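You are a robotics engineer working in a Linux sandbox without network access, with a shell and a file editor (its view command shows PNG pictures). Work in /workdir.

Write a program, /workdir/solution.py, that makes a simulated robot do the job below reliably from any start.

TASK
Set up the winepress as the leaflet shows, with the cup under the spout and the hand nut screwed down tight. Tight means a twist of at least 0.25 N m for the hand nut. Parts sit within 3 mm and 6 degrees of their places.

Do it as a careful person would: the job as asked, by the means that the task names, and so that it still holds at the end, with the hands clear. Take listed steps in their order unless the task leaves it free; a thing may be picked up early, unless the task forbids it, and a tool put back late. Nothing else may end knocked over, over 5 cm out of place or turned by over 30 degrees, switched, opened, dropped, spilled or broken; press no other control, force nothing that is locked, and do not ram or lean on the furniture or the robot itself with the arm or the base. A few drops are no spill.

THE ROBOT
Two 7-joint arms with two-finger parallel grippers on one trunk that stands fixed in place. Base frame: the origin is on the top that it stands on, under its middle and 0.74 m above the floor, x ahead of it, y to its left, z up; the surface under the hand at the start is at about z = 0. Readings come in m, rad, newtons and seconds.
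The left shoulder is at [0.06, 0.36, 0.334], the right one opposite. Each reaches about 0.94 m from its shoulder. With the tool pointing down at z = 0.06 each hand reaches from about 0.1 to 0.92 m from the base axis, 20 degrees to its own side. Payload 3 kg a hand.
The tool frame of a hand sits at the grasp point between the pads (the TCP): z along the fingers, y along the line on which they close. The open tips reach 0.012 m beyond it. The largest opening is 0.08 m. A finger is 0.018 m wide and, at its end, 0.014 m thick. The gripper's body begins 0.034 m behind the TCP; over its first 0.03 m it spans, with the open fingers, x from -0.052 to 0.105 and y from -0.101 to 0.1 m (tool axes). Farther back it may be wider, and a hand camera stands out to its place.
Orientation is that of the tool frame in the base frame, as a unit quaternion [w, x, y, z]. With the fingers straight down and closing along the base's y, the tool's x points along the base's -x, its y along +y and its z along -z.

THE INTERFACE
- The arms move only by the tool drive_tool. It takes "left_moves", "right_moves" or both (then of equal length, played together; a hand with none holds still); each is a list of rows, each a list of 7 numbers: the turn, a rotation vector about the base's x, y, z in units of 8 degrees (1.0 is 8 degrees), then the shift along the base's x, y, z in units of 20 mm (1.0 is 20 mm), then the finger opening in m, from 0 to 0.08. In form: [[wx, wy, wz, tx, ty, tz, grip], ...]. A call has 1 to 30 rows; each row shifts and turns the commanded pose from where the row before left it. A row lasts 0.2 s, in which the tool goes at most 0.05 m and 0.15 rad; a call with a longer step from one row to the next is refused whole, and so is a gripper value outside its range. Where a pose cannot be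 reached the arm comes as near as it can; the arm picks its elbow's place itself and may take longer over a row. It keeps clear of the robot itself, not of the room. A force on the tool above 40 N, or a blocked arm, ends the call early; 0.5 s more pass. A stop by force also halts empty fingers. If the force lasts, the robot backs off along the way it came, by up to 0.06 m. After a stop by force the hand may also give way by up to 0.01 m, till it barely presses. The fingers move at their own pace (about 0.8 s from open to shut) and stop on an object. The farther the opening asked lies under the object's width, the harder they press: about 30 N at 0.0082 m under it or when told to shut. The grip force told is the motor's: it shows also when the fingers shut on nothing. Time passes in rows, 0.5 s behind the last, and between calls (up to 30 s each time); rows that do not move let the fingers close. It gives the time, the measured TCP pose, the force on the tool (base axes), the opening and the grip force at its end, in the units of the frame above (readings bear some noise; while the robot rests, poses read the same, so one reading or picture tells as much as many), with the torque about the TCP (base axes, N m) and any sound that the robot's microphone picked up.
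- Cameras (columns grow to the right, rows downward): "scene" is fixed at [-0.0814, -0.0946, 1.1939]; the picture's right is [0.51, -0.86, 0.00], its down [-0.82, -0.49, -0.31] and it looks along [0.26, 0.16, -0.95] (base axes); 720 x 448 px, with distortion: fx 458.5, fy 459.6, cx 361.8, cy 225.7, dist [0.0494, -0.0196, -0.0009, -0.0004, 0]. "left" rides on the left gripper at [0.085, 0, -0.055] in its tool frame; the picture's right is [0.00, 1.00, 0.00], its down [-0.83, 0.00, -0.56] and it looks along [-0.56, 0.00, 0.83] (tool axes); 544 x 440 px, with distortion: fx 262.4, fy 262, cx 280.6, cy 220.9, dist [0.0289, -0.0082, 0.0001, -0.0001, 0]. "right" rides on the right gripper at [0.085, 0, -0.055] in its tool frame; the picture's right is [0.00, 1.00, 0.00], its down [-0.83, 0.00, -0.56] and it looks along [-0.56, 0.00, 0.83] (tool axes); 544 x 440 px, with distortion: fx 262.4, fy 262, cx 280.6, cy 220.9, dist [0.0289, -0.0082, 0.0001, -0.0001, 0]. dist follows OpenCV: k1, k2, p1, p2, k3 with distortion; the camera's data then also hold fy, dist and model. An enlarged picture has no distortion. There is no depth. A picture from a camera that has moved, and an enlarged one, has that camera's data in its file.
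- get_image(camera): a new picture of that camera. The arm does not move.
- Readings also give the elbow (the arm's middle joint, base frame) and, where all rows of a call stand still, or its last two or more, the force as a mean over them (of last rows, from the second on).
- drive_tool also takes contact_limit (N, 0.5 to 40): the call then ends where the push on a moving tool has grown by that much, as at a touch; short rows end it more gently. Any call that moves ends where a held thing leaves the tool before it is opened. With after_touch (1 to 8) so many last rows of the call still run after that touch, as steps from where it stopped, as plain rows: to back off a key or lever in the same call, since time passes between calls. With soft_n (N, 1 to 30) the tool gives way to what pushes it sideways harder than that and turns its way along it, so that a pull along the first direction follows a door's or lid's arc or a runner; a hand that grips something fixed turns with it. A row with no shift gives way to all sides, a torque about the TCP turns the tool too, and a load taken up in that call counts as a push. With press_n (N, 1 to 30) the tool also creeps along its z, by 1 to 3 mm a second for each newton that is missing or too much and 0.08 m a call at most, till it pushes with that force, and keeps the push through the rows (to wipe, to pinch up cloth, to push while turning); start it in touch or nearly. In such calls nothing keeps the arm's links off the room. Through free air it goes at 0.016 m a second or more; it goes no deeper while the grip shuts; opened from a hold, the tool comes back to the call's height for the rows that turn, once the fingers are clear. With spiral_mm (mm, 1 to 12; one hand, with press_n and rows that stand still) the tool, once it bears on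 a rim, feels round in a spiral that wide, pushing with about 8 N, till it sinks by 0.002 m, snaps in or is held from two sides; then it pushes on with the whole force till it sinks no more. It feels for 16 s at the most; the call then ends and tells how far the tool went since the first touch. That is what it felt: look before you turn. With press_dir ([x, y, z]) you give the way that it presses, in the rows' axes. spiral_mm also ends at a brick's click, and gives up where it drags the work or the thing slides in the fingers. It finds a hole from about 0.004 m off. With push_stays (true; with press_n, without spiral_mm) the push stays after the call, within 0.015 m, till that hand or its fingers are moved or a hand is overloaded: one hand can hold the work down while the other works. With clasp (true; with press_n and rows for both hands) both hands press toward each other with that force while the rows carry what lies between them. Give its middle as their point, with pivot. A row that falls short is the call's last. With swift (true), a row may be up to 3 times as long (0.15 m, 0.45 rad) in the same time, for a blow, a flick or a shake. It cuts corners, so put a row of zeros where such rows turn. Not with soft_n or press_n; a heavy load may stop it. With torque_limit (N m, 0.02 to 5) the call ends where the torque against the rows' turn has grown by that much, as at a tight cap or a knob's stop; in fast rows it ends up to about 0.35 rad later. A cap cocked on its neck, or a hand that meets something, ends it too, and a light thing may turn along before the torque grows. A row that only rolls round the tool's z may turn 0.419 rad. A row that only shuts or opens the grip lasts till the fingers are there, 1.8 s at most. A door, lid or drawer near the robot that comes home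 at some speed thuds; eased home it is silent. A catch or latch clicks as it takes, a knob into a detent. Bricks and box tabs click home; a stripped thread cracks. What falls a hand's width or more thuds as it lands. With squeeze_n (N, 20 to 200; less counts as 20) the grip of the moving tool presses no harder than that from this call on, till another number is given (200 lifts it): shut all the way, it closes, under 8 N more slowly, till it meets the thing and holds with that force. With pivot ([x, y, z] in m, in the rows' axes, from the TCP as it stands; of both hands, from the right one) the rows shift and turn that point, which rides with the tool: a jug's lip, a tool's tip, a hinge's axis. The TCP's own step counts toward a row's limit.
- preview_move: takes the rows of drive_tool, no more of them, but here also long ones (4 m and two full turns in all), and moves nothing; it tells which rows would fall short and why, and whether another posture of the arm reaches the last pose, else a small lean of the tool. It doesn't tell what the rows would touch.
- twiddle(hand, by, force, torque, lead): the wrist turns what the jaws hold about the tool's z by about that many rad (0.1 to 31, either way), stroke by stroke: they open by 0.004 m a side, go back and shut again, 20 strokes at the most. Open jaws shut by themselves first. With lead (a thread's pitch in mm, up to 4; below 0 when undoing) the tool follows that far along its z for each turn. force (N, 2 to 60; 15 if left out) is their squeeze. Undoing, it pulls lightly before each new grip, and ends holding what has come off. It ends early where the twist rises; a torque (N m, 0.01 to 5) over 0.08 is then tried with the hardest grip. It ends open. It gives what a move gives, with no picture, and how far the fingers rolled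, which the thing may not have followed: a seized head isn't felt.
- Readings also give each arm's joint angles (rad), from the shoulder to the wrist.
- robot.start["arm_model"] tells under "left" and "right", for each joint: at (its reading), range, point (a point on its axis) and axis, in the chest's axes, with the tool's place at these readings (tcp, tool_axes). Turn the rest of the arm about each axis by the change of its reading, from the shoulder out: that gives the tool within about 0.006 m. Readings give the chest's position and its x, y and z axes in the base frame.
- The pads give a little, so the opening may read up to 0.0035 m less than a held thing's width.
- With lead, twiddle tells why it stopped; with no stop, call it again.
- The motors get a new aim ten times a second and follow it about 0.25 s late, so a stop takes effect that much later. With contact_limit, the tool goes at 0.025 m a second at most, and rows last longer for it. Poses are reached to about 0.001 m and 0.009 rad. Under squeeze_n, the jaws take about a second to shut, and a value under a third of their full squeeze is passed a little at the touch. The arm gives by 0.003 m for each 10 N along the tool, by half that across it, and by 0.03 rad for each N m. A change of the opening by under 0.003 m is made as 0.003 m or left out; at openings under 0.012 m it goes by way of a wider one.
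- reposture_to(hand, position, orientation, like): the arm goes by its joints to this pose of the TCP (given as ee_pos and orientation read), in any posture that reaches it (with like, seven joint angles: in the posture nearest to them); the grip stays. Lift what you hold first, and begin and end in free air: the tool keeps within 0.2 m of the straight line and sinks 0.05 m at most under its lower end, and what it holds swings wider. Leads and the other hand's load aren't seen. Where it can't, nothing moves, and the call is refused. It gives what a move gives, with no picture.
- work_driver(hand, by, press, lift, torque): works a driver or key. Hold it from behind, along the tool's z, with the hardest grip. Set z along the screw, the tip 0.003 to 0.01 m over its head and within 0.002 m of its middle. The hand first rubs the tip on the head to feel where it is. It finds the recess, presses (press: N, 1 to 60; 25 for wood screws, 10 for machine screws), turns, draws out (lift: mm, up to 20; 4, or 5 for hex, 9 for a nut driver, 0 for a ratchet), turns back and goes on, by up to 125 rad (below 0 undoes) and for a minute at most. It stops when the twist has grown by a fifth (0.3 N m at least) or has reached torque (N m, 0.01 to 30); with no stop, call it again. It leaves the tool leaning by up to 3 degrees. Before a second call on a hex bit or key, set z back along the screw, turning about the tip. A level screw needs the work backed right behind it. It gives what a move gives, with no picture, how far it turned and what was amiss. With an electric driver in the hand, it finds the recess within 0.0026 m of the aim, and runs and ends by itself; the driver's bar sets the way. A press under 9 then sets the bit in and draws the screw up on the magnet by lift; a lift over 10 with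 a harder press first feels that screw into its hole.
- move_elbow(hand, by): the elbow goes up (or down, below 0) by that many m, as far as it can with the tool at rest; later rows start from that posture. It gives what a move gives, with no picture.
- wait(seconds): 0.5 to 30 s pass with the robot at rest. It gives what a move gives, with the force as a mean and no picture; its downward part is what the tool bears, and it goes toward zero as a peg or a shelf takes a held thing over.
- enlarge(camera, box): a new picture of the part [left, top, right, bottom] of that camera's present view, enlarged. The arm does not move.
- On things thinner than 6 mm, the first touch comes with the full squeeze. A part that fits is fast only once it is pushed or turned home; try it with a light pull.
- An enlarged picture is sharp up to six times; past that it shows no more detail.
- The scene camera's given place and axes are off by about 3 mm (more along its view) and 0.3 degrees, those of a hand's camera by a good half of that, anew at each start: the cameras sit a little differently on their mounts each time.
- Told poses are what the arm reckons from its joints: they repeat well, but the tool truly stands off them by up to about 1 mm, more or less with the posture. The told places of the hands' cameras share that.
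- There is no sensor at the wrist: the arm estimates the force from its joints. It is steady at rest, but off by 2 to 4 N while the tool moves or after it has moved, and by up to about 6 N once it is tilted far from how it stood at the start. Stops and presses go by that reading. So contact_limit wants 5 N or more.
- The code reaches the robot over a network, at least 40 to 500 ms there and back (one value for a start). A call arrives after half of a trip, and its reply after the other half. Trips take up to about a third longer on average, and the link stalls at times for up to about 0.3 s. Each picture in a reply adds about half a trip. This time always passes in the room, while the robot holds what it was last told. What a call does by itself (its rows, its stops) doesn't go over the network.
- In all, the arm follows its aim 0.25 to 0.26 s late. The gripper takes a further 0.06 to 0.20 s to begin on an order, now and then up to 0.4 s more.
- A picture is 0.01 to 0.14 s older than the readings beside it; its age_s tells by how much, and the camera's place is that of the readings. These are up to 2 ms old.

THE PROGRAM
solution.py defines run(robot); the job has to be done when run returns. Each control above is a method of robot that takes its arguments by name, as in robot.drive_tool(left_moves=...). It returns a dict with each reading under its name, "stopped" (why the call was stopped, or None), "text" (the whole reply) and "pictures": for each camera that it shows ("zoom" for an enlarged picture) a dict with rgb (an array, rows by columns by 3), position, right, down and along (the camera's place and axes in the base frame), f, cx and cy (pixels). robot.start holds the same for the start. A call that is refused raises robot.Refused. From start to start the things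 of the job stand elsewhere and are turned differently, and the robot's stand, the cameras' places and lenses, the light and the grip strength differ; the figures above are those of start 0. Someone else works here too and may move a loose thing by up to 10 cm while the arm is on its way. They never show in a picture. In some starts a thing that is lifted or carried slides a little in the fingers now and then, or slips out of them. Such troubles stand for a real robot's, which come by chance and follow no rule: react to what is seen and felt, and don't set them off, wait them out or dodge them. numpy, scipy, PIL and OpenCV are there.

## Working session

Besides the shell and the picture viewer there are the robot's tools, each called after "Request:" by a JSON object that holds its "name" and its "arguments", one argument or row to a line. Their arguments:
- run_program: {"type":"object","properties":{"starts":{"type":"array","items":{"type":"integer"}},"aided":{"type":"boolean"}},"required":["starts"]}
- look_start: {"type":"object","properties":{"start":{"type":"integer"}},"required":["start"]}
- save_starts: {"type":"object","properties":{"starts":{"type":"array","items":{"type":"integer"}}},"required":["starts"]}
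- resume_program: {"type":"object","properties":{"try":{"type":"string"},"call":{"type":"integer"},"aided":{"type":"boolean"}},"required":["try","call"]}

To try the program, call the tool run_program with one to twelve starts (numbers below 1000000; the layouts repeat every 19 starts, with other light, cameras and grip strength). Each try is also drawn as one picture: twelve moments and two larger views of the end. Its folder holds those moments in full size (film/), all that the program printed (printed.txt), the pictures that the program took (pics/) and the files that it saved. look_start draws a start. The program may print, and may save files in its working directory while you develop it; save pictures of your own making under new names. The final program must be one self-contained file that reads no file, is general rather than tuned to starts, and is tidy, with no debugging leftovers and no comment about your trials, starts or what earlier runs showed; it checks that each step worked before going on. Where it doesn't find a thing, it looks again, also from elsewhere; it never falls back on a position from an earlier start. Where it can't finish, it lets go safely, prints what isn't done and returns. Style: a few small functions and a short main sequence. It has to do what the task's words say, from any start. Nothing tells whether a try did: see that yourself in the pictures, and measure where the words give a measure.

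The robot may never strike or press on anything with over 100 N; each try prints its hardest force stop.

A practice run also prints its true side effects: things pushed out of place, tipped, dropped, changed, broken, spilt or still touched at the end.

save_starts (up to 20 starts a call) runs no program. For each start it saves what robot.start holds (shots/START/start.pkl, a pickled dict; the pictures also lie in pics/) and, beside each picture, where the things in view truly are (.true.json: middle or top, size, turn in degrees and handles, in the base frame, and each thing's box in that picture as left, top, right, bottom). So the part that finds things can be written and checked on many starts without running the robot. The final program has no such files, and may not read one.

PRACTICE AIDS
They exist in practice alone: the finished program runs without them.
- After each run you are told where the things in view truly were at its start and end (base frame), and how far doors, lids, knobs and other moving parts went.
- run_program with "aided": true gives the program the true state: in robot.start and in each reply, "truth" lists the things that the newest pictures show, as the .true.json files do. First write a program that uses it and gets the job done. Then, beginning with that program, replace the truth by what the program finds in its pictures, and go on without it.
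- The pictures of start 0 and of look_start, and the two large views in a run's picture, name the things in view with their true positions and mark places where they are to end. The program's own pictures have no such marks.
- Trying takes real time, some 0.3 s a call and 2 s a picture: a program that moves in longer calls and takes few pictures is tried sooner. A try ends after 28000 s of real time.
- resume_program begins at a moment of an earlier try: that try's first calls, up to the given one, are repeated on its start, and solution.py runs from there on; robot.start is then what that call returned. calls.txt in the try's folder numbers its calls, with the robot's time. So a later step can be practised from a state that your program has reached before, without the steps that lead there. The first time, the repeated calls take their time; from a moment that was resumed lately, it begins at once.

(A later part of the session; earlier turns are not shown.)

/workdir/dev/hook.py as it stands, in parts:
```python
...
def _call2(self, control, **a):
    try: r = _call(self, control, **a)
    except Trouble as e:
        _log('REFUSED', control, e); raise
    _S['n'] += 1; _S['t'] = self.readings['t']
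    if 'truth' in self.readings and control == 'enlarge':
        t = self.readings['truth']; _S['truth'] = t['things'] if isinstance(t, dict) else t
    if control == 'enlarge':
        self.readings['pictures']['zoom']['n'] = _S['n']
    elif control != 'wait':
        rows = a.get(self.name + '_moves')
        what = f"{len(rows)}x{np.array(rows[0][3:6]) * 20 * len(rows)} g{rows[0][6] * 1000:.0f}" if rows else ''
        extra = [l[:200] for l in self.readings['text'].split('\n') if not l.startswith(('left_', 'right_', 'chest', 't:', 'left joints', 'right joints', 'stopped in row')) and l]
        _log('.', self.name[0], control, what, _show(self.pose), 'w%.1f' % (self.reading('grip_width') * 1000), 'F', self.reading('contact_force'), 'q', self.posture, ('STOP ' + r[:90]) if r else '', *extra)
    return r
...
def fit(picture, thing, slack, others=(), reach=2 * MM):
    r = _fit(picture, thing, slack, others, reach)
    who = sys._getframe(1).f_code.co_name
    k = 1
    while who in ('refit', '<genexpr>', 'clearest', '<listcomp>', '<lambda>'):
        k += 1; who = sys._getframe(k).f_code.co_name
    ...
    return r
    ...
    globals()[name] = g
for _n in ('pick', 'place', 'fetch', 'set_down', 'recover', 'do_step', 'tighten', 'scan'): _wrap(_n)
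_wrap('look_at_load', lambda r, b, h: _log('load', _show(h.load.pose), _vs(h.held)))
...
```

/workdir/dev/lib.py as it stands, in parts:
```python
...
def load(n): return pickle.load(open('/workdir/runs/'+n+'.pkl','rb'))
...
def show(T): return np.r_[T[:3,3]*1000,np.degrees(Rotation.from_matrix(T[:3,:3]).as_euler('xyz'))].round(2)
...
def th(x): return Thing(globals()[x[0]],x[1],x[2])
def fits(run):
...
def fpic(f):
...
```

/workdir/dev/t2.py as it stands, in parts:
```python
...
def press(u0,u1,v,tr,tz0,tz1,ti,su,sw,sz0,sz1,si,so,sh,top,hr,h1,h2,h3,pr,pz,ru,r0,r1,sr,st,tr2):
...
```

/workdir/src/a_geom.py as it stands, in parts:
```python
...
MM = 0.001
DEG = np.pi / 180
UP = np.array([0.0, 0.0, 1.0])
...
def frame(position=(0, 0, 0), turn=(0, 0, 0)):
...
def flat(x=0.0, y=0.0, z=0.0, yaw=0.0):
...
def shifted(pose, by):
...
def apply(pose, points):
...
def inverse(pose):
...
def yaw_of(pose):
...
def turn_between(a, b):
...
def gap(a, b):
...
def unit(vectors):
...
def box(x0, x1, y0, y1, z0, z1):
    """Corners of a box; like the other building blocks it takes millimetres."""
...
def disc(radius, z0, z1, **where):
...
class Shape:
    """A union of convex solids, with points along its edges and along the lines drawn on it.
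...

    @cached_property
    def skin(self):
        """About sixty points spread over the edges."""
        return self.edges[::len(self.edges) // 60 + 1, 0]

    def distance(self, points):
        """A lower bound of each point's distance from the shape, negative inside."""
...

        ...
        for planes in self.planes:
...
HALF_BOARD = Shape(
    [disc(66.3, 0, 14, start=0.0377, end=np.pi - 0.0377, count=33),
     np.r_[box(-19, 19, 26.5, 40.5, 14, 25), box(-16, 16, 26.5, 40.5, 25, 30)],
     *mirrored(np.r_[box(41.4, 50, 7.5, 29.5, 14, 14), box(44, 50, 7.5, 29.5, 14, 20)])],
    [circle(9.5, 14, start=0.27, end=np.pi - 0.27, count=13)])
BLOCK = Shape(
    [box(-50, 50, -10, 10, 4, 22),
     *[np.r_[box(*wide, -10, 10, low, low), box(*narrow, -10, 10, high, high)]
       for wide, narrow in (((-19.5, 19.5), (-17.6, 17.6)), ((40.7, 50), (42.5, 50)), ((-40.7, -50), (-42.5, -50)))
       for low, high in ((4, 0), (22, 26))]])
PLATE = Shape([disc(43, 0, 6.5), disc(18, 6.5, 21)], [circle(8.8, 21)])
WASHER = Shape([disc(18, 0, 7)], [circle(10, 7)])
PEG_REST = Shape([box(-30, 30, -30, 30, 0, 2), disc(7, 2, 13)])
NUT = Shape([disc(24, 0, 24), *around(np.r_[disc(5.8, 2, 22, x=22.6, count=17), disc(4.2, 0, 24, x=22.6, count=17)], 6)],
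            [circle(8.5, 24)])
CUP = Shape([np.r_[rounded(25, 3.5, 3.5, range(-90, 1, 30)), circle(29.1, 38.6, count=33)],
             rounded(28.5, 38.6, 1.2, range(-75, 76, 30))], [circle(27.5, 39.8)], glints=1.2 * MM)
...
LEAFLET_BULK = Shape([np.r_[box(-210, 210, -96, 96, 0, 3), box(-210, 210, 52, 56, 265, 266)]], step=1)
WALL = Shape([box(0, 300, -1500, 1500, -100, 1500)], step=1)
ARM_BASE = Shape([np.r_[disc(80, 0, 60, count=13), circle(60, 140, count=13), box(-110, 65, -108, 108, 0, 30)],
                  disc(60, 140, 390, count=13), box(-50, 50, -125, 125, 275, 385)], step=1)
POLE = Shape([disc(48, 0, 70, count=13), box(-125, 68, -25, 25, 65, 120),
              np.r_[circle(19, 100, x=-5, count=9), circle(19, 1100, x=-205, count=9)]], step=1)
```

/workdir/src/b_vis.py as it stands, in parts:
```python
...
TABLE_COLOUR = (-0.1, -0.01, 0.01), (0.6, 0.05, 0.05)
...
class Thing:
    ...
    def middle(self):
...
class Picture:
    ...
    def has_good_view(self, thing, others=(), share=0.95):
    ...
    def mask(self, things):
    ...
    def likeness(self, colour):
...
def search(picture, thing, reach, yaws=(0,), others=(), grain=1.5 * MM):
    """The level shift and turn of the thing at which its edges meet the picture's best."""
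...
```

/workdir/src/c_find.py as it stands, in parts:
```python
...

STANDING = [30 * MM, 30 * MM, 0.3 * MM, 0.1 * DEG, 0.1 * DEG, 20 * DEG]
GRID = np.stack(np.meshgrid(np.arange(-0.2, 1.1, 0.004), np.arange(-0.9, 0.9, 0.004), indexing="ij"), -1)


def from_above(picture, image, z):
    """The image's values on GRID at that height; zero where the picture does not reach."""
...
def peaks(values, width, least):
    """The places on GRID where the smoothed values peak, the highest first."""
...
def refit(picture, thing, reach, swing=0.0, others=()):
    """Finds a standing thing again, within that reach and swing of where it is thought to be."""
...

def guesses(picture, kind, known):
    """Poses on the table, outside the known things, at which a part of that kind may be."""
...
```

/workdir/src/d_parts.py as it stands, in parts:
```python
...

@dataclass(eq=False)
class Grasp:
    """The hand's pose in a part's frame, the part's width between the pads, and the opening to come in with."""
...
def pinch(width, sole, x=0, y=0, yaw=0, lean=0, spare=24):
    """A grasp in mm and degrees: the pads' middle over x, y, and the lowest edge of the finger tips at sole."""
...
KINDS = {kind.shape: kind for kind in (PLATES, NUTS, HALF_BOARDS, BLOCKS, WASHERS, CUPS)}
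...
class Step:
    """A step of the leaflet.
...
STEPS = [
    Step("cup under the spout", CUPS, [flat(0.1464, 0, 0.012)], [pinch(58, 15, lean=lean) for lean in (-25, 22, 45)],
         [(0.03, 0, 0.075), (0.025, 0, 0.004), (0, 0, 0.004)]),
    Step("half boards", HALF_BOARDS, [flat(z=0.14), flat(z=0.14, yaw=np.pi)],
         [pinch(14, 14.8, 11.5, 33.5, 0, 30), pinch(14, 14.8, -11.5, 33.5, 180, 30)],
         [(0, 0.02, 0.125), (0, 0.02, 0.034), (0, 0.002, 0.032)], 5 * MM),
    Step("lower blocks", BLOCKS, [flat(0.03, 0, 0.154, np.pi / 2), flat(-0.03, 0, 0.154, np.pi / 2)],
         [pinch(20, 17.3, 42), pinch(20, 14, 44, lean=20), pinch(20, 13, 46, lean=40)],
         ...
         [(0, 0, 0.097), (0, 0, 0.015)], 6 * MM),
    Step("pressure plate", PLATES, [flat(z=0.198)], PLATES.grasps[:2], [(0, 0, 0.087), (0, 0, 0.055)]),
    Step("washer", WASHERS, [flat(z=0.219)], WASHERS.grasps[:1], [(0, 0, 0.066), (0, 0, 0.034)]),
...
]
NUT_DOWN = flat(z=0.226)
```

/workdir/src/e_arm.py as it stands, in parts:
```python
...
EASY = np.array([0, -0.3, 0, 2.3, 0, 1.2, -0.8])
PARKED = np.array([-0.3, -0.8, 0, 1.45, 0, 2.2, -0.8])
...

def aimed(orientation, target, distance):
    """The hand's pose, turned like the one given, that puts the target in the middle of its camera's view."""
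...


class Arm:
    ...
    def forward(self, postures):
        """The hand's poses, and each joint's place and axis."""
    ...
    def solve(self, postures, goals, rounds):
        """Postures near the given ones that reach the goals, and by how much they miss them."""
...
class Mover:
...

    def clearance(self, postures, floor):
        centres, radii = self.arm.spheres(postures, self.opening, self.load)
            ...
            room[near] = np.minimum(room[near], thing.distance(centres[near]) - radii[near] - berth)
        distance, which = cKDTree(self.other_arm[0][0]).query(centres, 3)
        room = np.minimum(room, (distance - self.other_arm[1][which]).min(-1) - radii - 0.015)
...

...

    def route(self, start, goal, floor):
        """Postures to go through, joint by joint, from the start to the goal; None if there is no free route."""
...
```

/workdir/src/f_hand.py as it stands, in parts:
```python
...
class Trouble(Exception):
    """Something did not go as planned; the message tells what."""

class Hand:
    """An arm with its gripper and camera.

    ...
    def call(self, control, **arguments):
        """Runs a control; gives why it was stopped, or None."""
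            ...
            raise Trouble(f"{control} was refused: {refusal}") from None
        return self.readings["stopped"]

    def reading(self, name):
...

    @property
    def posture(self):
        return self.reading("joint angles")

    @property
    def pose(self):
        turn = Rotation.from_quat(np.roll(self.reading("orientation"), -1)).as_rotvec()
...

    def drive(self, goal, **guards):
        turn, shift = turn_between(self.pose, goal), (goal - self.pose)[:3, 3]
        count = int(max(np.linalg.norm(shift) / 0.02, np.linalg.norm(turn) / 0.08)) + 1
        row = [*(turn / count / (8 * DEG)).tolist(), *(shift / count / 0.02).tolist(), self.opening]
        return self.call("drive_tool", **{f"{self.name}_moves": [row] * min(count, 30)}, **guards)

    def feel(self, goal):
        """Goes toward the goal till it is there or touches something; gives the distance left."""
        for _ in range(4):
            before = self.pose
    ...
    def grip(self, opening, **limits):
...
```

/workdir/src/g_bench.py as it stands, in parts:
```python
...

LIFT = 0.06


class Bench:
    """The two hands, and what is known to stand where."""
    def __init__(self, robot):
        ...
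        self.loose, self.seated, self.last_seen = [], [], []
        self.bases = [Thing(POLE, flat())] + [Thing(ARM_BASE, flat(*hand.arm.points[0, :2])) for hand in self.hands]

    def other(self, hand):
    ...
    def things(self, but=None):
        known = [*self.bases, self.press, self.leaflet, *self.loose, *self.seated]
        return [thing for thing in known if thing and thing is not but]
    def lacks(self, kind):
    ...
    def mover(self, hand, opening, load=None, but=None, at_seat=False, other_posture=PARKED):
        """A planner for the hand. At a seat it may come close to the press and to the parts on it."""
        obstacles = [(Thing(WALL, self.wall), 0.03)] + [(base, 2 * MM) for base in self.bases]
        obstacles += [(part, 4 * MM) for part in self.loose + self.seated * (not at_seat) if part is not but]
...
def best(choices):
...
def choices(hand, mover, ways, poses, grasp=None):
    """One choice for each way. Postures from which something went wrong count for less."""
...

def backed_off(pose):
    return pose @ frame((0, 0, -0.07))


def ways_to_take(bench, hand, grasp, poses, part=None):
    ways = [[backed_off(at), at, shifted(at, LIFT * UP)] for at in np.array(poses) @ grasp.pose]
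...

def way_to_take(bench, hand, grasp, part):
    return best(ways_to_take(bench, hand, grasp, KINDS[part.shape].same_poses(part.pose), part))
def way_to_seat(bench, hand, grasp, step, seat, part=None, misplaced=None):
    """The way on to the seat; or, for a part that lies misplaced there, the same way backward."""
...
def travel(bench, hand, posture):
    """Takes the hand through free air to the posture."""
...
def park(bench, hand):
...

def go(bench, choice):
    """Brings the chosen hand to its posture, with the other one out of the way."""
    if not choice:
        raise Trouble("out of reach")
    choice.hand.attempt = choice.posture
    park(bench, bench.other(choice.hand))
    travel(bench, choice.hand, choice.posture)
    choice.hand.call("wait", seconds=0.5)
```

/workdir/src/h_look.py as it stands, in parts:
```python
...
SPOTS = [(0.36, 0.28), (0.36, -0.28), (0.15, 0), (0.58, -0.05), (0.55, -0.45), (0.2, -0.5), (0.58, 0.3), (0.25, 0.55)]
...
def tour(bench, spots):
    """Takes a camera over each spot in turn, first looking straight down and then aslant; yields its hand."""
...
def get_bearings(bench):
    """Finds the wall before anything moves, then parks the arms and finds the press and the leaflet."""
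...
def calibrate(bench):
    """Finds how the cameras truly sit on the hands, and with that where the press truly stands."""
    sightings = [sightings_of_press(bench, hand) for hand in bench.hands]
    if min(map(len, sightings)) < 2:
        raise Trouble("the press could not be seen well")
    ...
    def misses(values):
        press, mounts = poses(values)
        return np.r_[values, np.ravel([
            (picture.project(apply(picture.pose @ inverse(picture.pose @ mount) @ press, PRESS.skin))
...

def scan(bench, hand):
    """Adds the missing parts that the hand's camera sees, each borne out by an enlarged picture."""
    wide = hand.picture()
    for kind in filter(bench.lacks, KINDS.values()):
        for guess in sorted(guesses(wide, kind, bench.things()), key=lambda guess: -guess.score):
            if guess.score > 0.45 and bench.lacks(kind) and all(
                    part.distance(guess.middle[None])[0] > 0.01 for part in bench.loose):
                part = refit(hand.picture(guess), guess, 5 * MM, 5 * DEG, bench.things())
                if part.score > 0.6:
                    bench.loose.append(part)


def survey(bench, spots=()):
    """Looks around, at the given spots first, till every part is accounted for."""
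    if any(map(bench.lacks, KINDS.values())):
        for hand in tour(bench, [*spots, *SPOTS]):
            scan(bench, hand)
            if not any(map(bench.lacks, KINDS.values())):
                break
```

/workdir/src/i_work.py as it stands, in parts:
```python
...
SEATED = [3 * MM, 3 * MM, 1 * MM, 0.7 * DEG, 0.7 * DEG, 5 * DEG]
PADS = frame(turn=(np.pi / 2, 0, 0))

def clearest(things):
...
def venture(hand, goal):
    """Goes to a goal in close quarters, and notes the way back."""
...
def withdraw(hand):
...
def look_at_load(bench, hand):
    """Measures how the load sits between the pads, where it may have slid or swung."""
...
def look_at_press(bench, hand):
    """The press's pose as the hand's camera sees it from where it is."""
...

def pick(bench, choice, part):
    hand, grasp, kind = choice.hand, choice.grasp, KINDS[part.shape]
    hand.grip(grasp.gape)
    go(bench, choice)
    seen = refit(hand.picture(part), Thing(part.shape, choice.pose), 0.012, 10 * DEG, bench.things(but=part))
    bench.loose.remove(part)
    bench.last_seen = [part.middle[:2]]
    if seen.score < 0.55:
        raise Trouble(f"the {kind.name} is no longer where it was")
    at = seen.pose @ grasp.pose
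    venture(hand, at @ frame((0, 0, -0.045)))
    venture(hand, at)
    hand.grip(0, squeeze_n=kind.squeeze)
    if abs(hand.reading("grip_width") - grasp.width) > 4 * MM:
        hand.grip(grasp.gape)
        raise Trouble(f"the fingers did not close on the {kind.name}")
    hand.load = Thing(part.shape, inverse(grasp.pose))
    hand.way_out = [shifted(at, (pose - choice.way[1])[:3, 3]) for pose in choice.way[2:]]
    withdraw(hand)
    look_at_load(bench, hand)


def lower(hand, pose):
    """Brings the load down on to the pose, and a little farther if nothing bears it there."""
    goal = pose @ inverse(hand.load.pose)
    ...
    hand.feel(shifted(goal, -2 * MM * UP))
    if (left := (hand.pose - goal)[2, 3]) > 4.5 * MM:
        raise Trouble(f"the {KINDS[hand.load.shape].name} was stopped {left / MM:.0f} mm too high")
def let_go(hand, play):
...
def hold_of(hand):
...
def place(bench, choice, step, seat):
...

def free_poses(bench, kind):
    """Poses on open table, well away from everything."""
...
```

```bash
cd /workdir && cp -r src src_015 && python -c "import scipy,numpy,cv2;print(scipy.__version__,numpy.__version__,cv2.__version__)"; grep -h -i "twiddle" -A3 runs/009_start0/printed.txt runs/011_start0/printed.txt runs/012_start0/printed.txt 2>/dev/null | cut -c1-400 | head -30; cat dev/t13.py; cat dev/lib.py; cat dev/v.py
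```

```text
1.16.1 2.3.5 4.12.0
exec(open('dev/lib.py').read())
for s in [int(a) for a in sys.argv[1:]] or range(19):
    b=bench_of(s); out=[]; t0=time.time()
    for step in STEPS:
        S=np.array([[way_to_seat(b,h,g,step,seat,next((p for p in b.loose if p.shape is CUP),None)).comfort for h in b.hands for g in step.grasps] for seat in step.seats])
        if S.max(1).min()<1 or len(sys.argv)>1: out.append('\n SEAT '+step.name+str(S.round(1)))
        for part in b.loose:
            if part.shape is step.kind.shape:
                T=np.array([way_to_take(b,h,g,part).comfort for h in b.hands for g in step.grasps])
                c=np.minimum(S,T).max(1)
                if np.isinf(c).all():
                    r=best(way_to_take(b,h,g,part) for h in b.hands for g in step.kind.grasps)
                    out.append('%s(%.2f,%.2f,%.0f)%.1f'%(step.name[:6],*part.middle[:2],np.degrees(yaw_of(part.pose)),r.comfort))
    print(s,' '.join(out),round(time.time()-t0),flush=True)
import pickle,sys,glob,time
for f in sorted(glob.glob('/workdir/src/[a-z]_*.py')): exec(compile(open(f).read(),f,'exec'))
np.set_printoptions(precision=4,suppress=True,linewidth=200)
def load(n): return pickle.load(open('/workdir/runs/'+n+'.pkl','rb'))
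def pic(d,w=None):
    bl=[]
    if 'tool' in d:
        T=np.eye(4);T[:3,3],T[:3,:3]=d['tool']; bl=fingers(T,w if w is not None else d.get('grip',0.08))
    if d.get('dist') is not None:
        K=np.array([[d['f'],0,d['cx']],[0,d['fy'],d['cy']],[0,0,1]]);K2=K.copy();K2[1,1]=d['f']
        d={**d,'rgb':cv2.undistort(d['rgb'],K,np.array(d['dist'],float),None,K2)}
    return Picture(d,camera_pose(d),bl)
def draw(p,things,scale=1.5,others=(),label=None):
    im=cv2.resize(p.rgb.astype(np.uint8),None,fx=scale,fy=scale,interpolation=cv2.INTER_CUBIC)
    for t in things:
        sl=p.slopes(t)
        l,n=p.edges_of(t,[o for o in list(others)+list(things) if o is not t])
        if not len(l): continue
        px=p.project(apply(t.pose,l)); m,c=nearest_edges(sl,px,n,1.5)
        for (u,v),a,b in zip((px+0.5)*scale-0.5,m,c):
            cv2.circle(im,(int(u*16),int(v*16)),14,(0,255,0) if abs(a)<1.5 and b>0.25 else (0,200,255),-1,cv2.LINE_AA,4)
    if label: cv2.putText(im,label,(5,18),0,0.55,(255,255,255),2); cv2.putText(im,label,(5,18),0,0.55,(0,0,0),1)
    return im
def sheet(ims,cols,out='/workdir/my/m.png'):
    h=max(i.shape[0] for i in ims);w=max(i.shape[1] for i in ims)
    ims=[np.pad(i,((0,h-i.shape[0]),(0,w-i.shape[1]),(0,0))) for i in ims]
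    while len(ims)%cols: ims.append(ims[0]*0)
    cv2.imwrite(out,np.vstack([np.hstack(ims[i:i+cols]) for i in range(0,len(ims),cols)])[...,::-1])
def show(T): return np.r_[T[:3,3]*1000,np.degrees(Rotation.from_matrix(T[:3,:3]).as_euler('xyz'))].round(2)
SH={'half board':HALF_BOARD,'notched block':BLOCK,'pressure plate':PLATE,'thick washer':WASHER,'hand nut':NUT,'enamel cup':CUP,'peg rest':PEG_REST,'leaflet':LEAFLET}
def tpose(t):
    T=flat(t['centre'][0],t['centre'][1],t['foot_top_z'][0],t['yaw']*DEG)
    return T@frame((0,-0.0345,0)) if t['name']=='half board' else T
def tthings(tr):
    tr=tr['things'] if isinstance(tr,dict) else tr
    return [(t['name'],Thing(SH[t['name']],tpose(t))) for t in tr if t['name'] in SH]
import json
def truth0(s):
    T={}
    for c in ('scene','left','right'):
        for t in json.load(open(f'/workdir/shots/{s}/pics/000_{c}.true.json'))['things']: T[(t['name'],tuple(t['centre']))]=t
    return list(T.values())
NAMES={id(v):k for k,v in list(globals().items()) if isinstance(v,Shape)}
class R_: pass
def bench_of(s):
    L=pickle.load(open('/workdir/dev/layouts.pkl','rb'))
    r=R_(); r.start=pickle.load(open(f'/workdir/shots/{s}/start.pkl','rb'))
    b=Bench(r); l=L[s]; b.wall=l['wall']; b.press=Thing(PRESS,l['press'] if s!=10 else flat(0.395,-0.05,0,-np.pi/2))
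    for n,p in l['things']:
        if n=='leaflet': b.leaflet=Thing(LEAFLET,p)
        elif n!='peg rest': b.loose.append(Thing(SH[n],p))
    return b
def why(m,way):
    out=[]
    for sw in (0,0.9,-0.9):
        q,miss=m.arm.postures_for(np.array(way[:1]),sw)
        if miss[0]>MM: out.append('noIK'); continue
        tr=[q[0]];worst=0
        for a,b in zip(way,way[1:]):
            n=int(gap(a,b)/0.04)+1
            for k in range(1,n+1):
                g=b.copy();g[:3,3]=(a+k/n*(b-a))[:3,3]
                q,miss=m.arm.solve(q,g[None],3);tr.append(q[0]);worst=max(worst,miss[0])
        tr=np.array(tr); sl=np.minimum(tr-m.arm.limits[0],m.arm.limits[1]-tr).min(0)
        c,r=m.arm.spheres(tr,m.opening,m.load)
        rooms=[((t.distance(c)-r-be),NAMES[id(t.shape)]) for t,be in m.obstacles]
        d,w=cKDTree(m.other_arm[0][0]).query(c,3); rooms.append(((d-m.other_arm[1][w]).min(-1)-r-0.04,'other')); rooms.append((c[...,2]-r+5*MM,'floor'))
        ro,n=min(rooms,key=lambda x:x[0].min())
        out.append(f'miss{worst*1000:.0f} q{sl.argmin()+1}:{sl.min():.2f} {n}:{ro.min()*1000:.0f}@{ro.min(0).argmin()}')
    return ' | '.join(out)
from PIL import Image
def th(x): return Thing(globals()[x[0]],x[1],x[2])
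def fits(run):
    F=pickle.load(open(f'/workdir/runs/{run}/fits.pkl','rb'))
    for f in F: f['run']=run
    return F
def zoom_of(run,n):
    calls=[int(l.split()[0]) for l in open(f'/workdir/runs/{run}/calls.txt') if 'enlarge' in l]
    n=sorted(int(f.split('/')[-1].split('_')[0]) for f in glob.glob(f'/workdir/runs/{run}/pics/*_zoom.png'))[calls.index(n)]
    d=json.load(open(f'/workdir/runs/{run}/pics/{n:03d}_zoom.json')); d['rgb']=np.array(Image.open(f'/workdir/runs/{run}/pics/{n:03d}_zoom.png').convert('RGB')); return d
def fpic(f):
    return Picture(zoom_of(f['run'],f['n']),f['pose'],[th(b) for b in f['blockers']])
def fdraw(f,scale=1.0,thing=None):
    p=fpic(f); t=thing or th(f['result'])
    return draw(p,[t],scale,[th(o) for o in f['others']],f"{f['run'][4:]} {f['n']} {f['who']} {t.score:.2f}")
exec(open('/workdir/dev/lib.py').read())
ims=[]
for a in sys.argv[1:]:
    run,ns=a.split(':'); run=glob.glob(f'/workdir/runs/{run.split("_")[0]}_start{run.split("_")[1]}')[0].split('/')[-1]; F=fits(run)
    for n in ns.split(','):
        raw=n.endswith('r'); n=int(n.rstrip('r')); c=[f for f in F if f['n']==n]
        ims.append(zoom_of(run,n)['rgb'] if raw or not c else fdraw(max(c,key=lambda f:f['result'][2])))
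sheet(ims,3 if len(ims)!=4 else 2)
```

```bash
cd /workdir && python - <<'EOF'
import re
def sub(f, a, b, n=1):
    s=open(f).read(); assert s.count(a)>=1, (f,a); open(f,'w').write(s.replace(a,b) if n==0 else s.replace(a,b,n))
def between(f, a, b, new):
    s=open(f).read(); i=s.index(a); j=s.index(b,i) if b else len(s); open(f,'w').write(s[:i]+new+s[j:])

# ---- finding
f='src/c_find.py'
sub(f,'''STANDING = [30 * MM, 30 * MM, 0.3 * MM, 0.1 * DEG, 0.1 * DEG, 20 * DEG]
''','''STANDING = [30 * MM, 30 * MM, 0.3 * MM, 0.1 * DEG, 0.1 * DEG, 20 * DEG]
RAISED = [30 * MM, 30 * MM, 10 * MM, 0.1 * DEG, 0.1 * DEG, 20 * DEG]
LEANING = [30 * MM, 30 * MM, 10 * MM, 15 * DEG, 15 * DEG, 20 * DEG]
''')
between(f,'def guesses',None,'''def locate(picture, part, reach, swing, others):
    """Like refit, for a part that may also lie on top of something or lean on it."""
    found = refit(picture, part, reach, swing, others)
    for slack in (RAISED, LEANING):
        if found.score < 0.85 and (freer := fit(picture, found, slack, others, 5 * MM)).score > found.score + 0.08:
            found = freer
    return found


def guesses(picture, kind, known):
    """Poses on the table, outside the known things, at which a part of that kind may be."""
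    table = cv2.erode((picture.likeness(TABLE_COLOUR) > 0.5).astype(np.uint8), np.ones((7, 7)))
    if table.any():
        cv2.fillConvexPoly(table, cv2.convexHull(cv2.findNonZero(table)), 1)
    free = table > cv2.dilate(picture.mask([*picture.blockers, *known]), np.ones((5, 5)))
    tinted = from_above(picture, picture.likeness(kind.colour) * free, 0.015)
    for spot, stance in product(peaks(tinted, 0.3 * kind.shape.radius, 0.15)[:8], kind.stances):
        guess = Thing(kind.shape, flat(*spot) @ stance.pose)
        if picture.has_good_view(guess, known, 0.5):
            guess = search(picture, guess, 0.012 + 0.3 * kind.shape.radius, stance.yaws, known, 2.5 * MM)
            yield fit(picture, guess, STANDING, known, 3 * MM)
''')

# ---- parts
f='src/d_parts.py'
between(f,'@dataclass(eq=False)\nclass Kind','KINDS = ','''def resting(shape, turn=(0, 0, 0)):
    """The pose of a shape that is turned like this and rests on the table, its middle over the origin."""
    pose = frame(turn=turn) @ frame(-shape.middle)
    return shifted(pose, -apply(pose, shape.corners)[:, 2].min() * UP)


class Stance:
    """A way for a part to rest on the table.

    turns: in how many turns about the vertical it looks the same (0: in any).
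    grasps: ways to take it, told from the table under its middle.
    """

    def __init__(self, shape, turns, grasps, turn=(0, 0, 0)):
        self.pose, self.turns = resting(shape, np.multiply(turn, DEG)), turns
        self.grasps = [Grasp(inverse(self.pose) @ grasp.pose, grasp.width, grasp.gape) for grasp in grasps]
        self.yaws = np.arange(0, 360 / turns, 8) * DEG if turns else [0]


@dataclass(eq=False)
class Kind:
    """A kind of loose part. Its first stance is upright; the grasps of each other one tip it into the one before."""
    name: str
    shape: Shape
    count: int
    colour: tuple
    stances: list
    squeeze: float = 200

    def stance_of(self, pose):
        return max(self.stances, key=lambda stance: stance.pose[2, :3] @ pose[2, :3])

    def same_poses(self, pose):
        stance = self.stance_of(pose)
        count = stance.turns or 18
        return [pose @ inverse(stance.pose) @ flat(yaw=2 * np.pi * i / count) @ stance.pose for i in range(count)]


LEANS, TIPS = (0, 22, 10, 33, 45, 60, -12, -25), (45, 55, 35)
PLATES = Kind("pressure plate", PLATE, 1, ((-1.3, -0.02, -0.1), (0.35, 0.05, 0.06)),
              [Stance(PLATE, 0, [pinch(36, 8.5, lean=lean) for lean in LEANS])])
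NUTS = Kind("hand nut", NUT, 1, ((-0.75, 0.68, -0.02), (0.5, 0.2, 0.1)),
            [Stance(NUT, 6, [pinch(50, 5, lean=lean) for lean in LEANS]),
             Stance(NUT, 2, [pinch(57, 14, 0, -4, -90, lean) for lean in TIPS], (90, 0, 0))])
HALF_BOARDS = Kind("half board", HALF_BOARD, 2, ((-0.2, 0.22, 0.28), (0.22, 0.05, 0.08)),
                   [Stance(HALF_BOARD, 1, [pinch(width, 15.5, 0, -0.9, yaw + back, lean, spare)
                                           for lean in LEANS for back in (0, 180)
                                           for width, yaw, spare in ((14, 0, 24), (38, 90, 13))])])
BLOCKS = Kind("block", BLOCK, 4, ((-0.7, 0.28, 0.2), (0.35, 0.09, 0.14)),
              [Stance(BLOCK, 2, [pinch(20, 7, x, lean=lean) for x in (0, -35, 35) for lean in LEANS]),
               Stance(BLOCK, 2, [pinch(20, 76, -5, lean=-lean) for lean in TIPS], (0, -90, 0)),
               Stance(BLOCK, 2, [pinch(26, 2, x, lean=lean) for x in (44, 11) for lean in TIPS], (90, 0, 0))])
WASHERS = Kind("washer", WASHER, 1, ((-0.2, 0.17, 0.56), (0.4, 0.08, 0.13)),
               [Stance(WASHER, 0, [pinch(36, 1, lean=lean) for lean in LEANS[:5]])])
CUPS = Kind("cup", CUP, 1, ((-0.4, -0.02, -0.09), (0.4, 0.035, 0.045)),
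            [Stance(CUP, 0, [pinch(58, 15, lean=lean) for lean in LEANS]),
             Stance(CUP, 1, [pinch(58, 18, 3, lean=lean) for lean in TIPS], (0, 90, 0)),
             Stance(CUP, 0, [pinch(58, 10, lean=lean) for lean in TIPS], (0, 180, 0))], squeeze=20)
''')
between(f,'    Step("half boards"','    Step("lower blocks"','''    Step("half boards", HALF_BOARDS, [flat(yaw=yaw) @ flat(y=0.5 * MM, z=0.14) for yaw in (0, np.pi)],
         [pinch(14, 15.2, 12, 33.5, 0, 30), pinch(14, 15.2, -12, 33.5, 180, 30)],
         [(0, 0.02, 0.125), (0, 0.02, 0.034), (0, 0.0015, 0.032)], 4 * MM),
''')
between(f,'    Step("pressure plate"','NUT_DOWN','''    Step("pressure plate", PLATES, [flat(z=0.198)], PLATES.stances[0].grasps[:2], [(0, 0, 0.087), (0, 0, 0.055)]),
    Step("washer", WASHERS, [flat(z=0.219)], WASHERS.stances[0].grasps[:1], [(0, 0, 0.066), (0, 0, 0.034)]),
    Step("hand nut", NUTS, [flat(z=0.238)], NUTS.stances[0].grasps[:2], [(0, 0, 0.05), (0, 0, 0.015)]),
]
''')

# ---- arm
f='src/e_arm.py'
sub(f,'''def aimed(''','''def backed_off(pose):
    return pose @ frame((0, 0, -0.07))


def aimed(''')
sub(f,'''    def clearance(self, postures, floor):''','''    @cached_property
    def other_arm_tree(self):
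        return cKDTree(self.other_arm[0][0])

    def clearance(self, postures, floor):''')
sub(f,'cKDTree(self.other_arm[0][0]).query(centres, 3)','self.other_arm_tree.query(centres, 3)')
between(f,'    def route(',None,'''    def strain(self, a, b, floor, least_room):
        """The cost of going from one posture to another: for passing close to things, and for carrying high."""
        postures = np.linspace(a, b, 33)
        room, places = self.clearance(postures, floor), self.arm.forward(postures)[0][:, :3, 3]
        if room.min() < least_room:
            return np.inf
        toll = np.maximum(1 - room / 0.03, 0) + places[:, 2] * bool(self.load)
        return 15 * toll @ np.linalg.norm(np.gradient(places, axis=0), axis=1)

    def waypoints(self, start, goal):
        """The start, the goal, and postures to go by: backed off, raised to several levels, and folded up."""
        seeds = np.array([start, goal, (start + goal) / 2])
        poses = self.arm.forward(seeds)[0]
        heights, nodes = poses[:, 2, 3], [seeds[:2], self.arm.solve(seeds, backed_off(poses), 12)[0]]
        for rise, level in ((0.02, heights[:2].max()), (0.04, 0.12), (0.07, 0.2), (0.1, 0.33), (0.15, 0.45)):
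            raised = poses.copy()
            raised[:, 2, 3] = np.maximum(heights + rise, level)
            nodes.append(self.arm.solve(seeds, raised, 12)[0])
        return np.concatenate([*nodes, [np.r_[seed[0], PARKED[1:6], seed[6]] for seed in seeds], [PARKED, EASY]])

    def route(self, start, goal, floor):
        """Postures to go through, joint by joint, from the start to the goal; None if there is no free route."""
        nodes = self.waypoints(start, goal)
        least_room = np.full(len(nodes), 8 * MM)
        least_room[:2] = np.minimum(8 * MM, self.clearance(nodes[:2], floor) - 2 * MM)
        cost, checked = 0.4 + np.abs(nodes[:, None] - nodes).max(-1), set()
        while True:
            length, before = shortest_path(cost, return_predecessors=True, indices=0)
            if np.isinf(length[1]):
                return None
            route = [1]
            while route[0] != 0:
                route.insert(0, before[route[0]])
            if not (fresh := set(zip(route, route[1:])) - checked):
                return nodes[route[1:]]
            for a, b in fresh:
                cost[b, a] = cost[a, b] = cost[a, b] + self.strain(nodes[a], nodes[b], floor, least_room[[a, b]].min())
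                checked |= {(a, b), (b, a)}
''')

# ---- hand
f='src/f_hand.py'
sub(f,'''        return self.readings["stopped"]
''','''        stopped = self.readings["stopped"]
        if self.load and ("left the tool" in (stopped or "") or self.is_empty):
            raise Trouble(f"the {KINDS[self.load.shape].name} slipped out of the {self.name} hand")
        return stopped
''')
sub(f,'''    @property
    def held(self):''','''    @property
    def is_empty(self):
        return self.reading("grip_width") < 4 * MM

    @property
    def held(self):''')
between(f,'    def drive(','    def feel(','''    def drive(self, goal, **guards):
        """Goes straight to the goal, slowing down toward it."""
        turn, shift = turn_between(self.pose, goal), (goal - self.pose)[:3, 3]
        count = min(int(max(np.linalg.norm(shift) / 0.012, np.linalg.norm(turn) / 0.045)) + 3, 30)
        rows = [[*(share * turn / (8 * DEG)).tolist(), *(share * shift / 0.02).tolist(), self.opening]
                for share in -np.diff(np.linspace(1, 0, count + 1) ** 2.5)]
        return self.call("drive_tool", **{f"{self.name}_moves": rows}, **guards)

''')

# ---- bench
f='src/g_bench.py'
sub(f,'LIFT = 0.06\n','LIFT = 0.06\nBASE_BERTH = 0.125\n')
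sub(f,'''        self.bases = [Thing(POLE, flat())] + [Thing(ARM_BASE, flat(*hand.arm.points[0, :2])) for hand in self.hands]
''','''        self.fixed = [Thing(POLE, flat())] + [Thing(ARM_BASE, flat(*hand.arm.points[0, :2])) for hand in self.hands]
''')
sub(f,'*self.bases, self.press','*self.fixed, self.press')
sub(f,'[(base, 2 * MM) for base in self.bases]','[(thing, 2 * MM) for thing in self.fixed]')
between(f,'def backed_off(','def way_to_take(','''def off_the_bases(bench, part):
    """The level shift that takes a part far enough from the arms' bases to be lifted."""
    away = np.concatenate([apply(part.pose, part.shape.corners) - hand.arm.points[0] for hand in bench.hands]) * (1, 1, 0)
    away = away[np.linalg.norm(away, axis=1).argmin()]
    return max(BASE_BERTH - np.linalg.norm(away), 0) * unit(away)


def ways_to_take(bench, hand, grasp, poses, part=None):
    aside = off_the_bases(bench, part) if part else np.zeros(3)
    lifts = [aside + 8 * MM * UP] * bool(aside.any()) + [aside + LIFT * UP]
    ways = [[backed_off(at), at, *(shifted(at, lift) for lift in lifts)] for at in np.array(poses) @ grasp.pose]
    return choices(hand, bench.mover(hand, grasp.gape, but=part), ways, poses, grasp)


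''')
between(f,'def go(',None,'''def go(bench, choice):
    """Brings the chosen hand to its posture, with the other one out of the way; an empty one opens for its grasp."""
    if not choice:
        raise Trouble("out of reach")
    hand = choice.hand
    hand.attempt, gape = choice.posture, choice.grasp and not hand.load and choice.grasp.gape
    park(bench, bench.other(hand))
    if gape and gape < hand.opening:
        hand.grip(gape)
    travel(bench, hand, choice.posture)
    if gape and gape > hand.opening:
        hand.grip(gape)
    hand.call("wait", seconds=0.5)
''')

# ---- looking
f='src/h_look.py'
sub(f,'if min(map(len, sightings)) < 2:','if sum(map(len, sightings)) < 3:')
sub(f,'''        return np.r_[values, np.ravel([''','''        return np.r_[values, np.ravel([''')
between(f,'def scan(',None,'''def scan(bench, hand):
    """Adds the missing parts that the hand's camera sees, each borne out by an enlarged picture."""
    wide = hand.picture()
    for kind in filter(bench.lacks, KINDS.values()):
        found = [locate(hand.picture(guess), guess, 5 * MM, 5 * DEG, bench.things())
                 for guess in guesses(wide, kind, bench.things()) if guess.score > 0.45]
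        for part in sorted(found, key=lambda part: -part.score):
            if part.score > 0.6 and bench.lacks(kind) and all(
                    other.distance(part.middle[None])[0] > 5 * MM for other in bench.loose):
                bench.loose.append(part)


def survey(bench, kinds):
    """Looks around, first where a part was last seen, till all parts of these kinds are accounted for."""
    if any(map(bench.lacks, kinds)):
        for hand in tour(bench, [*bench.last_seen, *SPOTS]):
            scan(bench, hand)
            if not any(map(bench.lacks, kinds)):
                break
''')

# ---- work
f='src/i_work.py'
between(f,'def pick(','def lower(','''def pick(bench, choice, part):
    hand, grasp, kind = choice.hand, choice.grasp, KINDS[part.shape]
    go(bench, choice)
    bench.loose.remove(part)
    bench.last_seen = [part.middle[:2]]
    seen = locate(hand.picture(part), Thing(part.shape, choice.pose), 0.018, 10 * DEG, bench.things())
    if seen.score < 0.55:
        raise Trouble(f"the {kind.name} is no longer where it was")
    at = seen.pose @ grasp.pose
    venture(hand, at @ frame((0, 0, -0.045)))
    venture(hand, at)
    hand.grip(0, squeeze_n=kind.squeeze)
    if abs(hand.reading("grip_width") - grasp.width) > 4 * MM:
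        hand.grip(grasp.gape)
        raise Trouble(f"the fingers did not close on the {kind.name}")
    hand.load = Thing(part.shape, inverse(grasp.pose))
    hand.way_out = [shifted(at, (pose - choice.way[1])[:3, 3]) for pose in choice.way[2:]]
    withdraw(hand)
    if kind is WASHERS and abs(seen.pose[2, 3] - 8 * MM) < 3 * MM:
        bench.fixed.append(Thing(PEG_REST, flat(*seen.middle[:2])))
    look_at_load(bench, hand)


''')
between(f,'def free_poses(',None,'''def free_poses(bench, shape, rest):
    """Poses like the given one on open table, well away from everything."""
    spots = np.array([(x, y, 0.01) for x in np.arange(0.24, 0.66, 0.05) for y in np.arange(-0.4, 0.41, 0.05)])
    things = [Thing(WALL, bench.wall), Thing(LEAFLET_BULK, bench.leaflet.pose), *bench.things()]
    spots = spots[np.min([thing.distance(spots) for thing in things], axis=0) > shape.radius + 0.035]
    return [flat(x, y, 0, yaw * DEG) @ rest for x, y, _ in spots[::len(spots) // 24 + 1] for yaw in range(0, 360, 30)]


def set_down(bench, hand, stance=None, holds=()):
    """Puts the load on the table in that stance, if possible where one of the holds (a hand and its grasp) can take it.

    A load that has swung too far to be levelled is put down with one edge first.
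    """
    kind, hold, up = KINDS[hand.load.shape], hold_of(hand), hand.held.pose[2, :3]
    hold.gape, stance = hold.width + 0.012, stance or kind.stance_of(hand.held.pose)
    for share in (0, 0.5, 1):
        turn = Rotation.align_vectors(UP, share * up + (1 - share) * stance.pose[2, :3])[0].as_rotvec()
        poses = free_poses(bench, kind.shape, resting(kind.shape, turn) if share else stance.pose)
        if ways := list(filter(None, ways_to_take(bench, hand, hold, poses))):
            break
    else:
        raise Trouble(f"no room to put the {kind.name} down")
    later = [[way.comfort for way in ways_to_take(bench, *each, [way.pose for way in ways])] for each in holds]
    for way, comfort in zip(ways, np.max(later + [[-2] * len(ways)], axis=0)):
        way.comfort += comfort - 2 * gap(way.way[-1], hand.pose)
    choice = best(ways)
    choice.posture = hand.arm.solve(choice.posture[None], choice.way[-1][None], 8)[0][0]
    go(bench, choice)
    with suppress(Trouble):
        look_at_load(bench, hand)
    hand.feel(shifted(choice.pose @ inverse(hand.load.pose), 0.02 * UP))
    lower(hand, choice.pose, np.inf)
    bench.loose.append(Thing(kind.shape, choice.pose))
    let_go(hand, 0.012)


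def shift_part(bench, part, holds):
    """Moves an upright part to where one of the holds can take it; tips a toppled one toward upright."""
    kind = KINDS[part.shape]
    rank = kind.stances.index(kind.stance_of(part.pose))
    choice = best(way_to_take(bench, hand, grasp, part) for hand in bench.hands for grasp in kind.stances[rank].grasps)
    pick(bench, choice, part)
    if rank > 1:
        holds = list(product(bench.hands, kind.stances[rank - 1].grasps))
    set_down(bench, choice.hand, kind.stances[max(rank - 1, 0)], holds)


def fetch(bench, step, seats):
    """Picks up the handiest part; or moves an awkward one so that it can be taken well."""
    kind = step.kind
    parts = [part for part in bench.loose if part.shape is kind.shape]
    if not parts:
        raise Stuck(f"no {kind.name} was found")
    upright = [part for part in parts if kind.stance_of(part.pose) is kind.stances[0]]
    for part, seat in product(upright, seats):
        if np.linalg.norm(part.middle - apply(bench.press.pose @ seat, part.shape.middle)) < 0.02:
            return pick(bench, best(way_to_seat(bench, hand, grasp, step, seat, misplaced=part)
                                    for hand in bench.hands for grasp in step.grasps), part)
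    options, holds = [], []
    for hand, grasp in product(bench.hands, step.grasps):
        if seating := best(way_to_seat(bench, hand, grasp, step, seat, parts[0]) for seat in seats):
            holds.append((hand, grasp))
            options += [(seating.comfort, way_to_take(bench, hand, grasp, part), part) for part in upright]
    if not holds:
        raise Trouble("the seat is out of reach")
    if options := [option for option in options if option[1]]:
        return pick(bench, *max(options, key=lambda option: option[0] + option[1].comfort)[1:])
    shift_part(bench, (upright or parts)[0], holds)


def deliver(bench, hand, step, seats):
    """Seats the hand's load and strikes that seat off the list; puts the load down if it is held too awkwardly."""
    ways = [way_to_seat(bench, hand, hold_of(hand), step, seat) for seat in seats]
    which = np.argmax([way.comfort for way in ways])
    if ways[which].comfort < -0.5:
        return set_down(bench, hand)
    place(bench, ways[which], step, seats[which])
    del seats[which]


def recover(bench):
    """Backs the hands out of whatever they were doing; frees one that is not sure of its load."""
    for hand in bench.hands:
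        load, hand.load = hand.load, None
        if load:
            hand.grip(0)
            if hand.is_empty:
                bench.last_seen, hand.attempt = [hand.pose[:2, 3]], None
            else:
                hand.load = load
        if hand.attempt is not None:
            hand.failures.append(hand.attempt)
        with suppress(Trouble):
            withdraw(hand)
        hand.attempt, hand.way_out = None, []
        if hand.load:
            try:
                look_at_load(bench, hand)
            except Trouble:
                with suppress(Trouble):
                    set_down(bench, hand)


def persist(bench, name, action, tries):
    """Repeats the action, recovering from its troubles, till it tells that it is done."""
    for _ in range(tries):
        try:
            if action():
                return
        except Trouble as trouble:
            print(f"{name}: {trouble}")
            recover(bench)
    raise Stuck(f"{name}: too many tries")


def do_step(bench, step):
    seats = list(step.seats)

    def advance():
        if holding := [hand for hand in bench.hands if hand.load]:
            deliver(bench, holding[0], step, seats)
        else:
            survey(bench, [step.kind])
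            fetch(bench, step, seats)
        return not seats

    persist(bench, step.name, advance, 8 + 8 * len(seats))


def tighten(bench):
    """Screws the hand nut down till the twist is reached, and checks that it has come down on the washer."""
    nut, grasp = bench.seated[-1], NUTS.stances[0].grasps[0]
    poses = NUTS.same_poses(flat(*nut.pose[:3, 3], yaw_of(nut.pose)))
    ways = [way for hand in bench.hands for way in choices(
        hand, bench.mover(hand, grasp.gape, at_seat=True), [[backed_off(at), at] for at in poses @ grasp.pose], poses, grasp)]
    for way in filter(None, ways):
        way.comfort -= 0.3 * abs(way.posture[6] - EASY[6])
    choice = best(ways)
    hand = choice.hand
    go(bench, choice)
    seen = fit(hand.picture(nut), Thing(NUT, choice.pose), SEATED, bench.things(but=nut))
    venture(hand, flat(*seen.pose[:3, 3], yaw_of(seen.pose)) @ grasp.pose)
    for _ in range(3):
        if stopped := hand.call("twiddle", hand=hand.name, by=31, force=15, torque=TWIST, lead=2):
            break
    hand.opening, hand.way_out = 0.08, [backed_off(hand.pose)]
    withdraw(hand)
    down = look_at_press(bench, hand) @ NUT_DOWN
    picture, others = hand.picture(nut), bench.things(but=nut)
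    seen = clearest(fit(picture, search(picture, Thing(NUT, shifted(down, high * MM * UP)), 2 * MM,
                                        np.arange(0, 60, 4) * DEG, others), SEATED, others) for high in range(0, 13, 3))
    nut.pose = seen.pose
    if seen.score < 0.5 or gap(seen.pose, down) > 2.5 * MM:
        raise Trouble("the nut has not come down on the washer")
    if "rose to the torque" not in (stopped or ""):
        raise Trouble("the twist was not reached")
    return True


def stand_down(bench):
    """Puts down whatever is still held, and takes the hands clear."""
    for hand in bench.hands:
        if hand.load:
            try:
                set_down(bench, hand)
            except Trouble:
                with suppress(Trouble):
                    hand.feel(shifted(hand.pose, -hand.pose[2, 3] * UP))
                    let_go(hand, 0.012)
    for hand in bench.hands * 2 * (bench.wall is not None):
        with suppress(Trouble):
            park(bench, hand)


def run(robot):
    bench, to_do = Bench(robot), [step.name for step in STEPS] + ["tightening"]
    try:
        get_bearings(bench)
        calibrate(bench)
        survey(bench, KINDS.values())
        for step in STEPS:
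            do_step(bench, step)
            del to_do[0]
        persist(bench, to_do[0], lambda: tighten(bench), 4)
    except (Trouble, Stuck) as reason:
        print(f"Not done: {', '.join(to_do)} ({reason})")
    stand_down(bench)
''')
sub(f,'''def lower(hand, pose):''','''def lower(hand, pose, slack=4.5 * MM):''')
sub(f,'''[2, 3]) > 4.5 * MM:''','''[2, 3]) > slack:''')
sub(f,'''PADS = frame(''','''TWIST = 0.45
PADS = frame(''')
sub('src/f_hand.py','''class Hand:''','''class Stuck(Exception):
    """Trying again will not help."""


class Hand:''')
sub('src/a_geom.py','PEG_REST = Shape([box(-30, 30, -30, 30, 0, 2), disc(7, 2, 13)])','PEG_REST = Shape([disc(42, 0, 2, count=13), disc(7, 2, 13, count=13)], step=1)')
EOF
sed -i "s/^for _n in ('pick', 'place', 'fetch', 'set_down', 'recover', 'do_step', 'tighten', 'scan')/for _n in ('pick', 'place', 'fetch', 'set_down', 'shift_part', 'recover', 'do_step', 'tighten', 'scan')/; s/while who in ('refit', /while who in ('refit', 'locate', /; s/{len(rows)}x{np.array(rows\[0\]\[3:6\]) \* 20 \* len(rows)}/{(np.sum(rows, 0)[3:6] * 20).round(1)}/; s/if not l.startswith(('left_'/if not l.startswith(('stops so far', 'left_'/" dev/hook.py
sed -i "s/step.kind.grasps/step.kind.stances[0].grasps/" dev/t13.py
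./mk.sh; export OMP_NUM_THREADS=1 OPENBLAS_NUM_THREADS=1
cat > dev/t20.py <<'EOF'
exec(open('dev/lib.py').read())
for s in (0,3,4,5,7):
    for f in fits(f'015_start{s}'):
        if f['who']=='pick' and f['thing'][0]=='WASHER':
            t=time.time(); r=locate(fpic(f),th(f['thing']),0.018,10*DEG,[th(o) for o in f['others']])
            tr=[x for x in f['truth'] if x['name']=='thick washer'][0]
            print(s,f['n'],show(f['thing'][1])[:3],'old %.2f'%f['result'][2],'new %.2f'%r.score,show(r.pose),(tr['centre']-r.middle)*1000,round(time.time()-t,1))
EOF
python dev/t20.py
```

```text
1510 solution.py
0 291 [511.07 413.6    0.01] old 0.45 new 0.99 [507.04 411.09   7.44   0.    -0.    40.34] [-2.0424 -0.0896  1.0605] 0.3
0 301 [506.97 410.38   8.03] old 0.99 new 0.99 [506.59 410.94   7.89   0.01   0.    61.9 ] [-1.5942  0.0582  0.6118] 0.2
3 314 [483.54 180.96  -0.  ] old 0.20 new 0.97 [ 488.15  184.76    8.36   -0.01   -0.02 -129.7 ] [-1.155   1.2441  0.1378] 0.2
3 324 [487.43 183.69   8.05] old 0.99 new 0.99 [ 488.15  184.52    8.39    0.01   -0.03 -129.08] [-1.1496  1.4775  0.114 ] 0.2
4 288 [499.75 456.61   0.01] old 0.53 new 0.99 [495.42 454.69   8.25   0.02  -0.01  19.63] [-0.4195 -1.6908  0.2543] 0.2
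4 298 [496.01 455.29   8.04] old 0.97 new 0.97 [496.11 454.87   8.09   0.01  -0.01 -85.19] [-1.1089 -1.8726  0.4099] 0.2
5 302 [586.94 153.08   0.  ] old 0.43 new 1.00 [582.22 155.36   8.95  -0.     0.   -30.61] [ 1.7764 -0.3609 -0.4483] 0.2
5 312 [582.64 154.93   8.04] old 1.00 new 1.00 [582.37 155.33   8.46  -0.    -0.02  -2.2 ] [ 1.6292 -0.3283  0.0366] 0.3
7 324 [492.72 410.96   0.06] old 0.45 new 0.99 [490.27 407.47   7.95   0.01  -0.02  48.51] [ 1.73   -1.4654  0.5538] 0.2
7 334 [489.62 407.59   8.05] old 0.99 new 0.99 [490.24 407.07   7.87   0.     0.01  70.61] [ 1.7624 -1.0673  0.6253] 0.2
```

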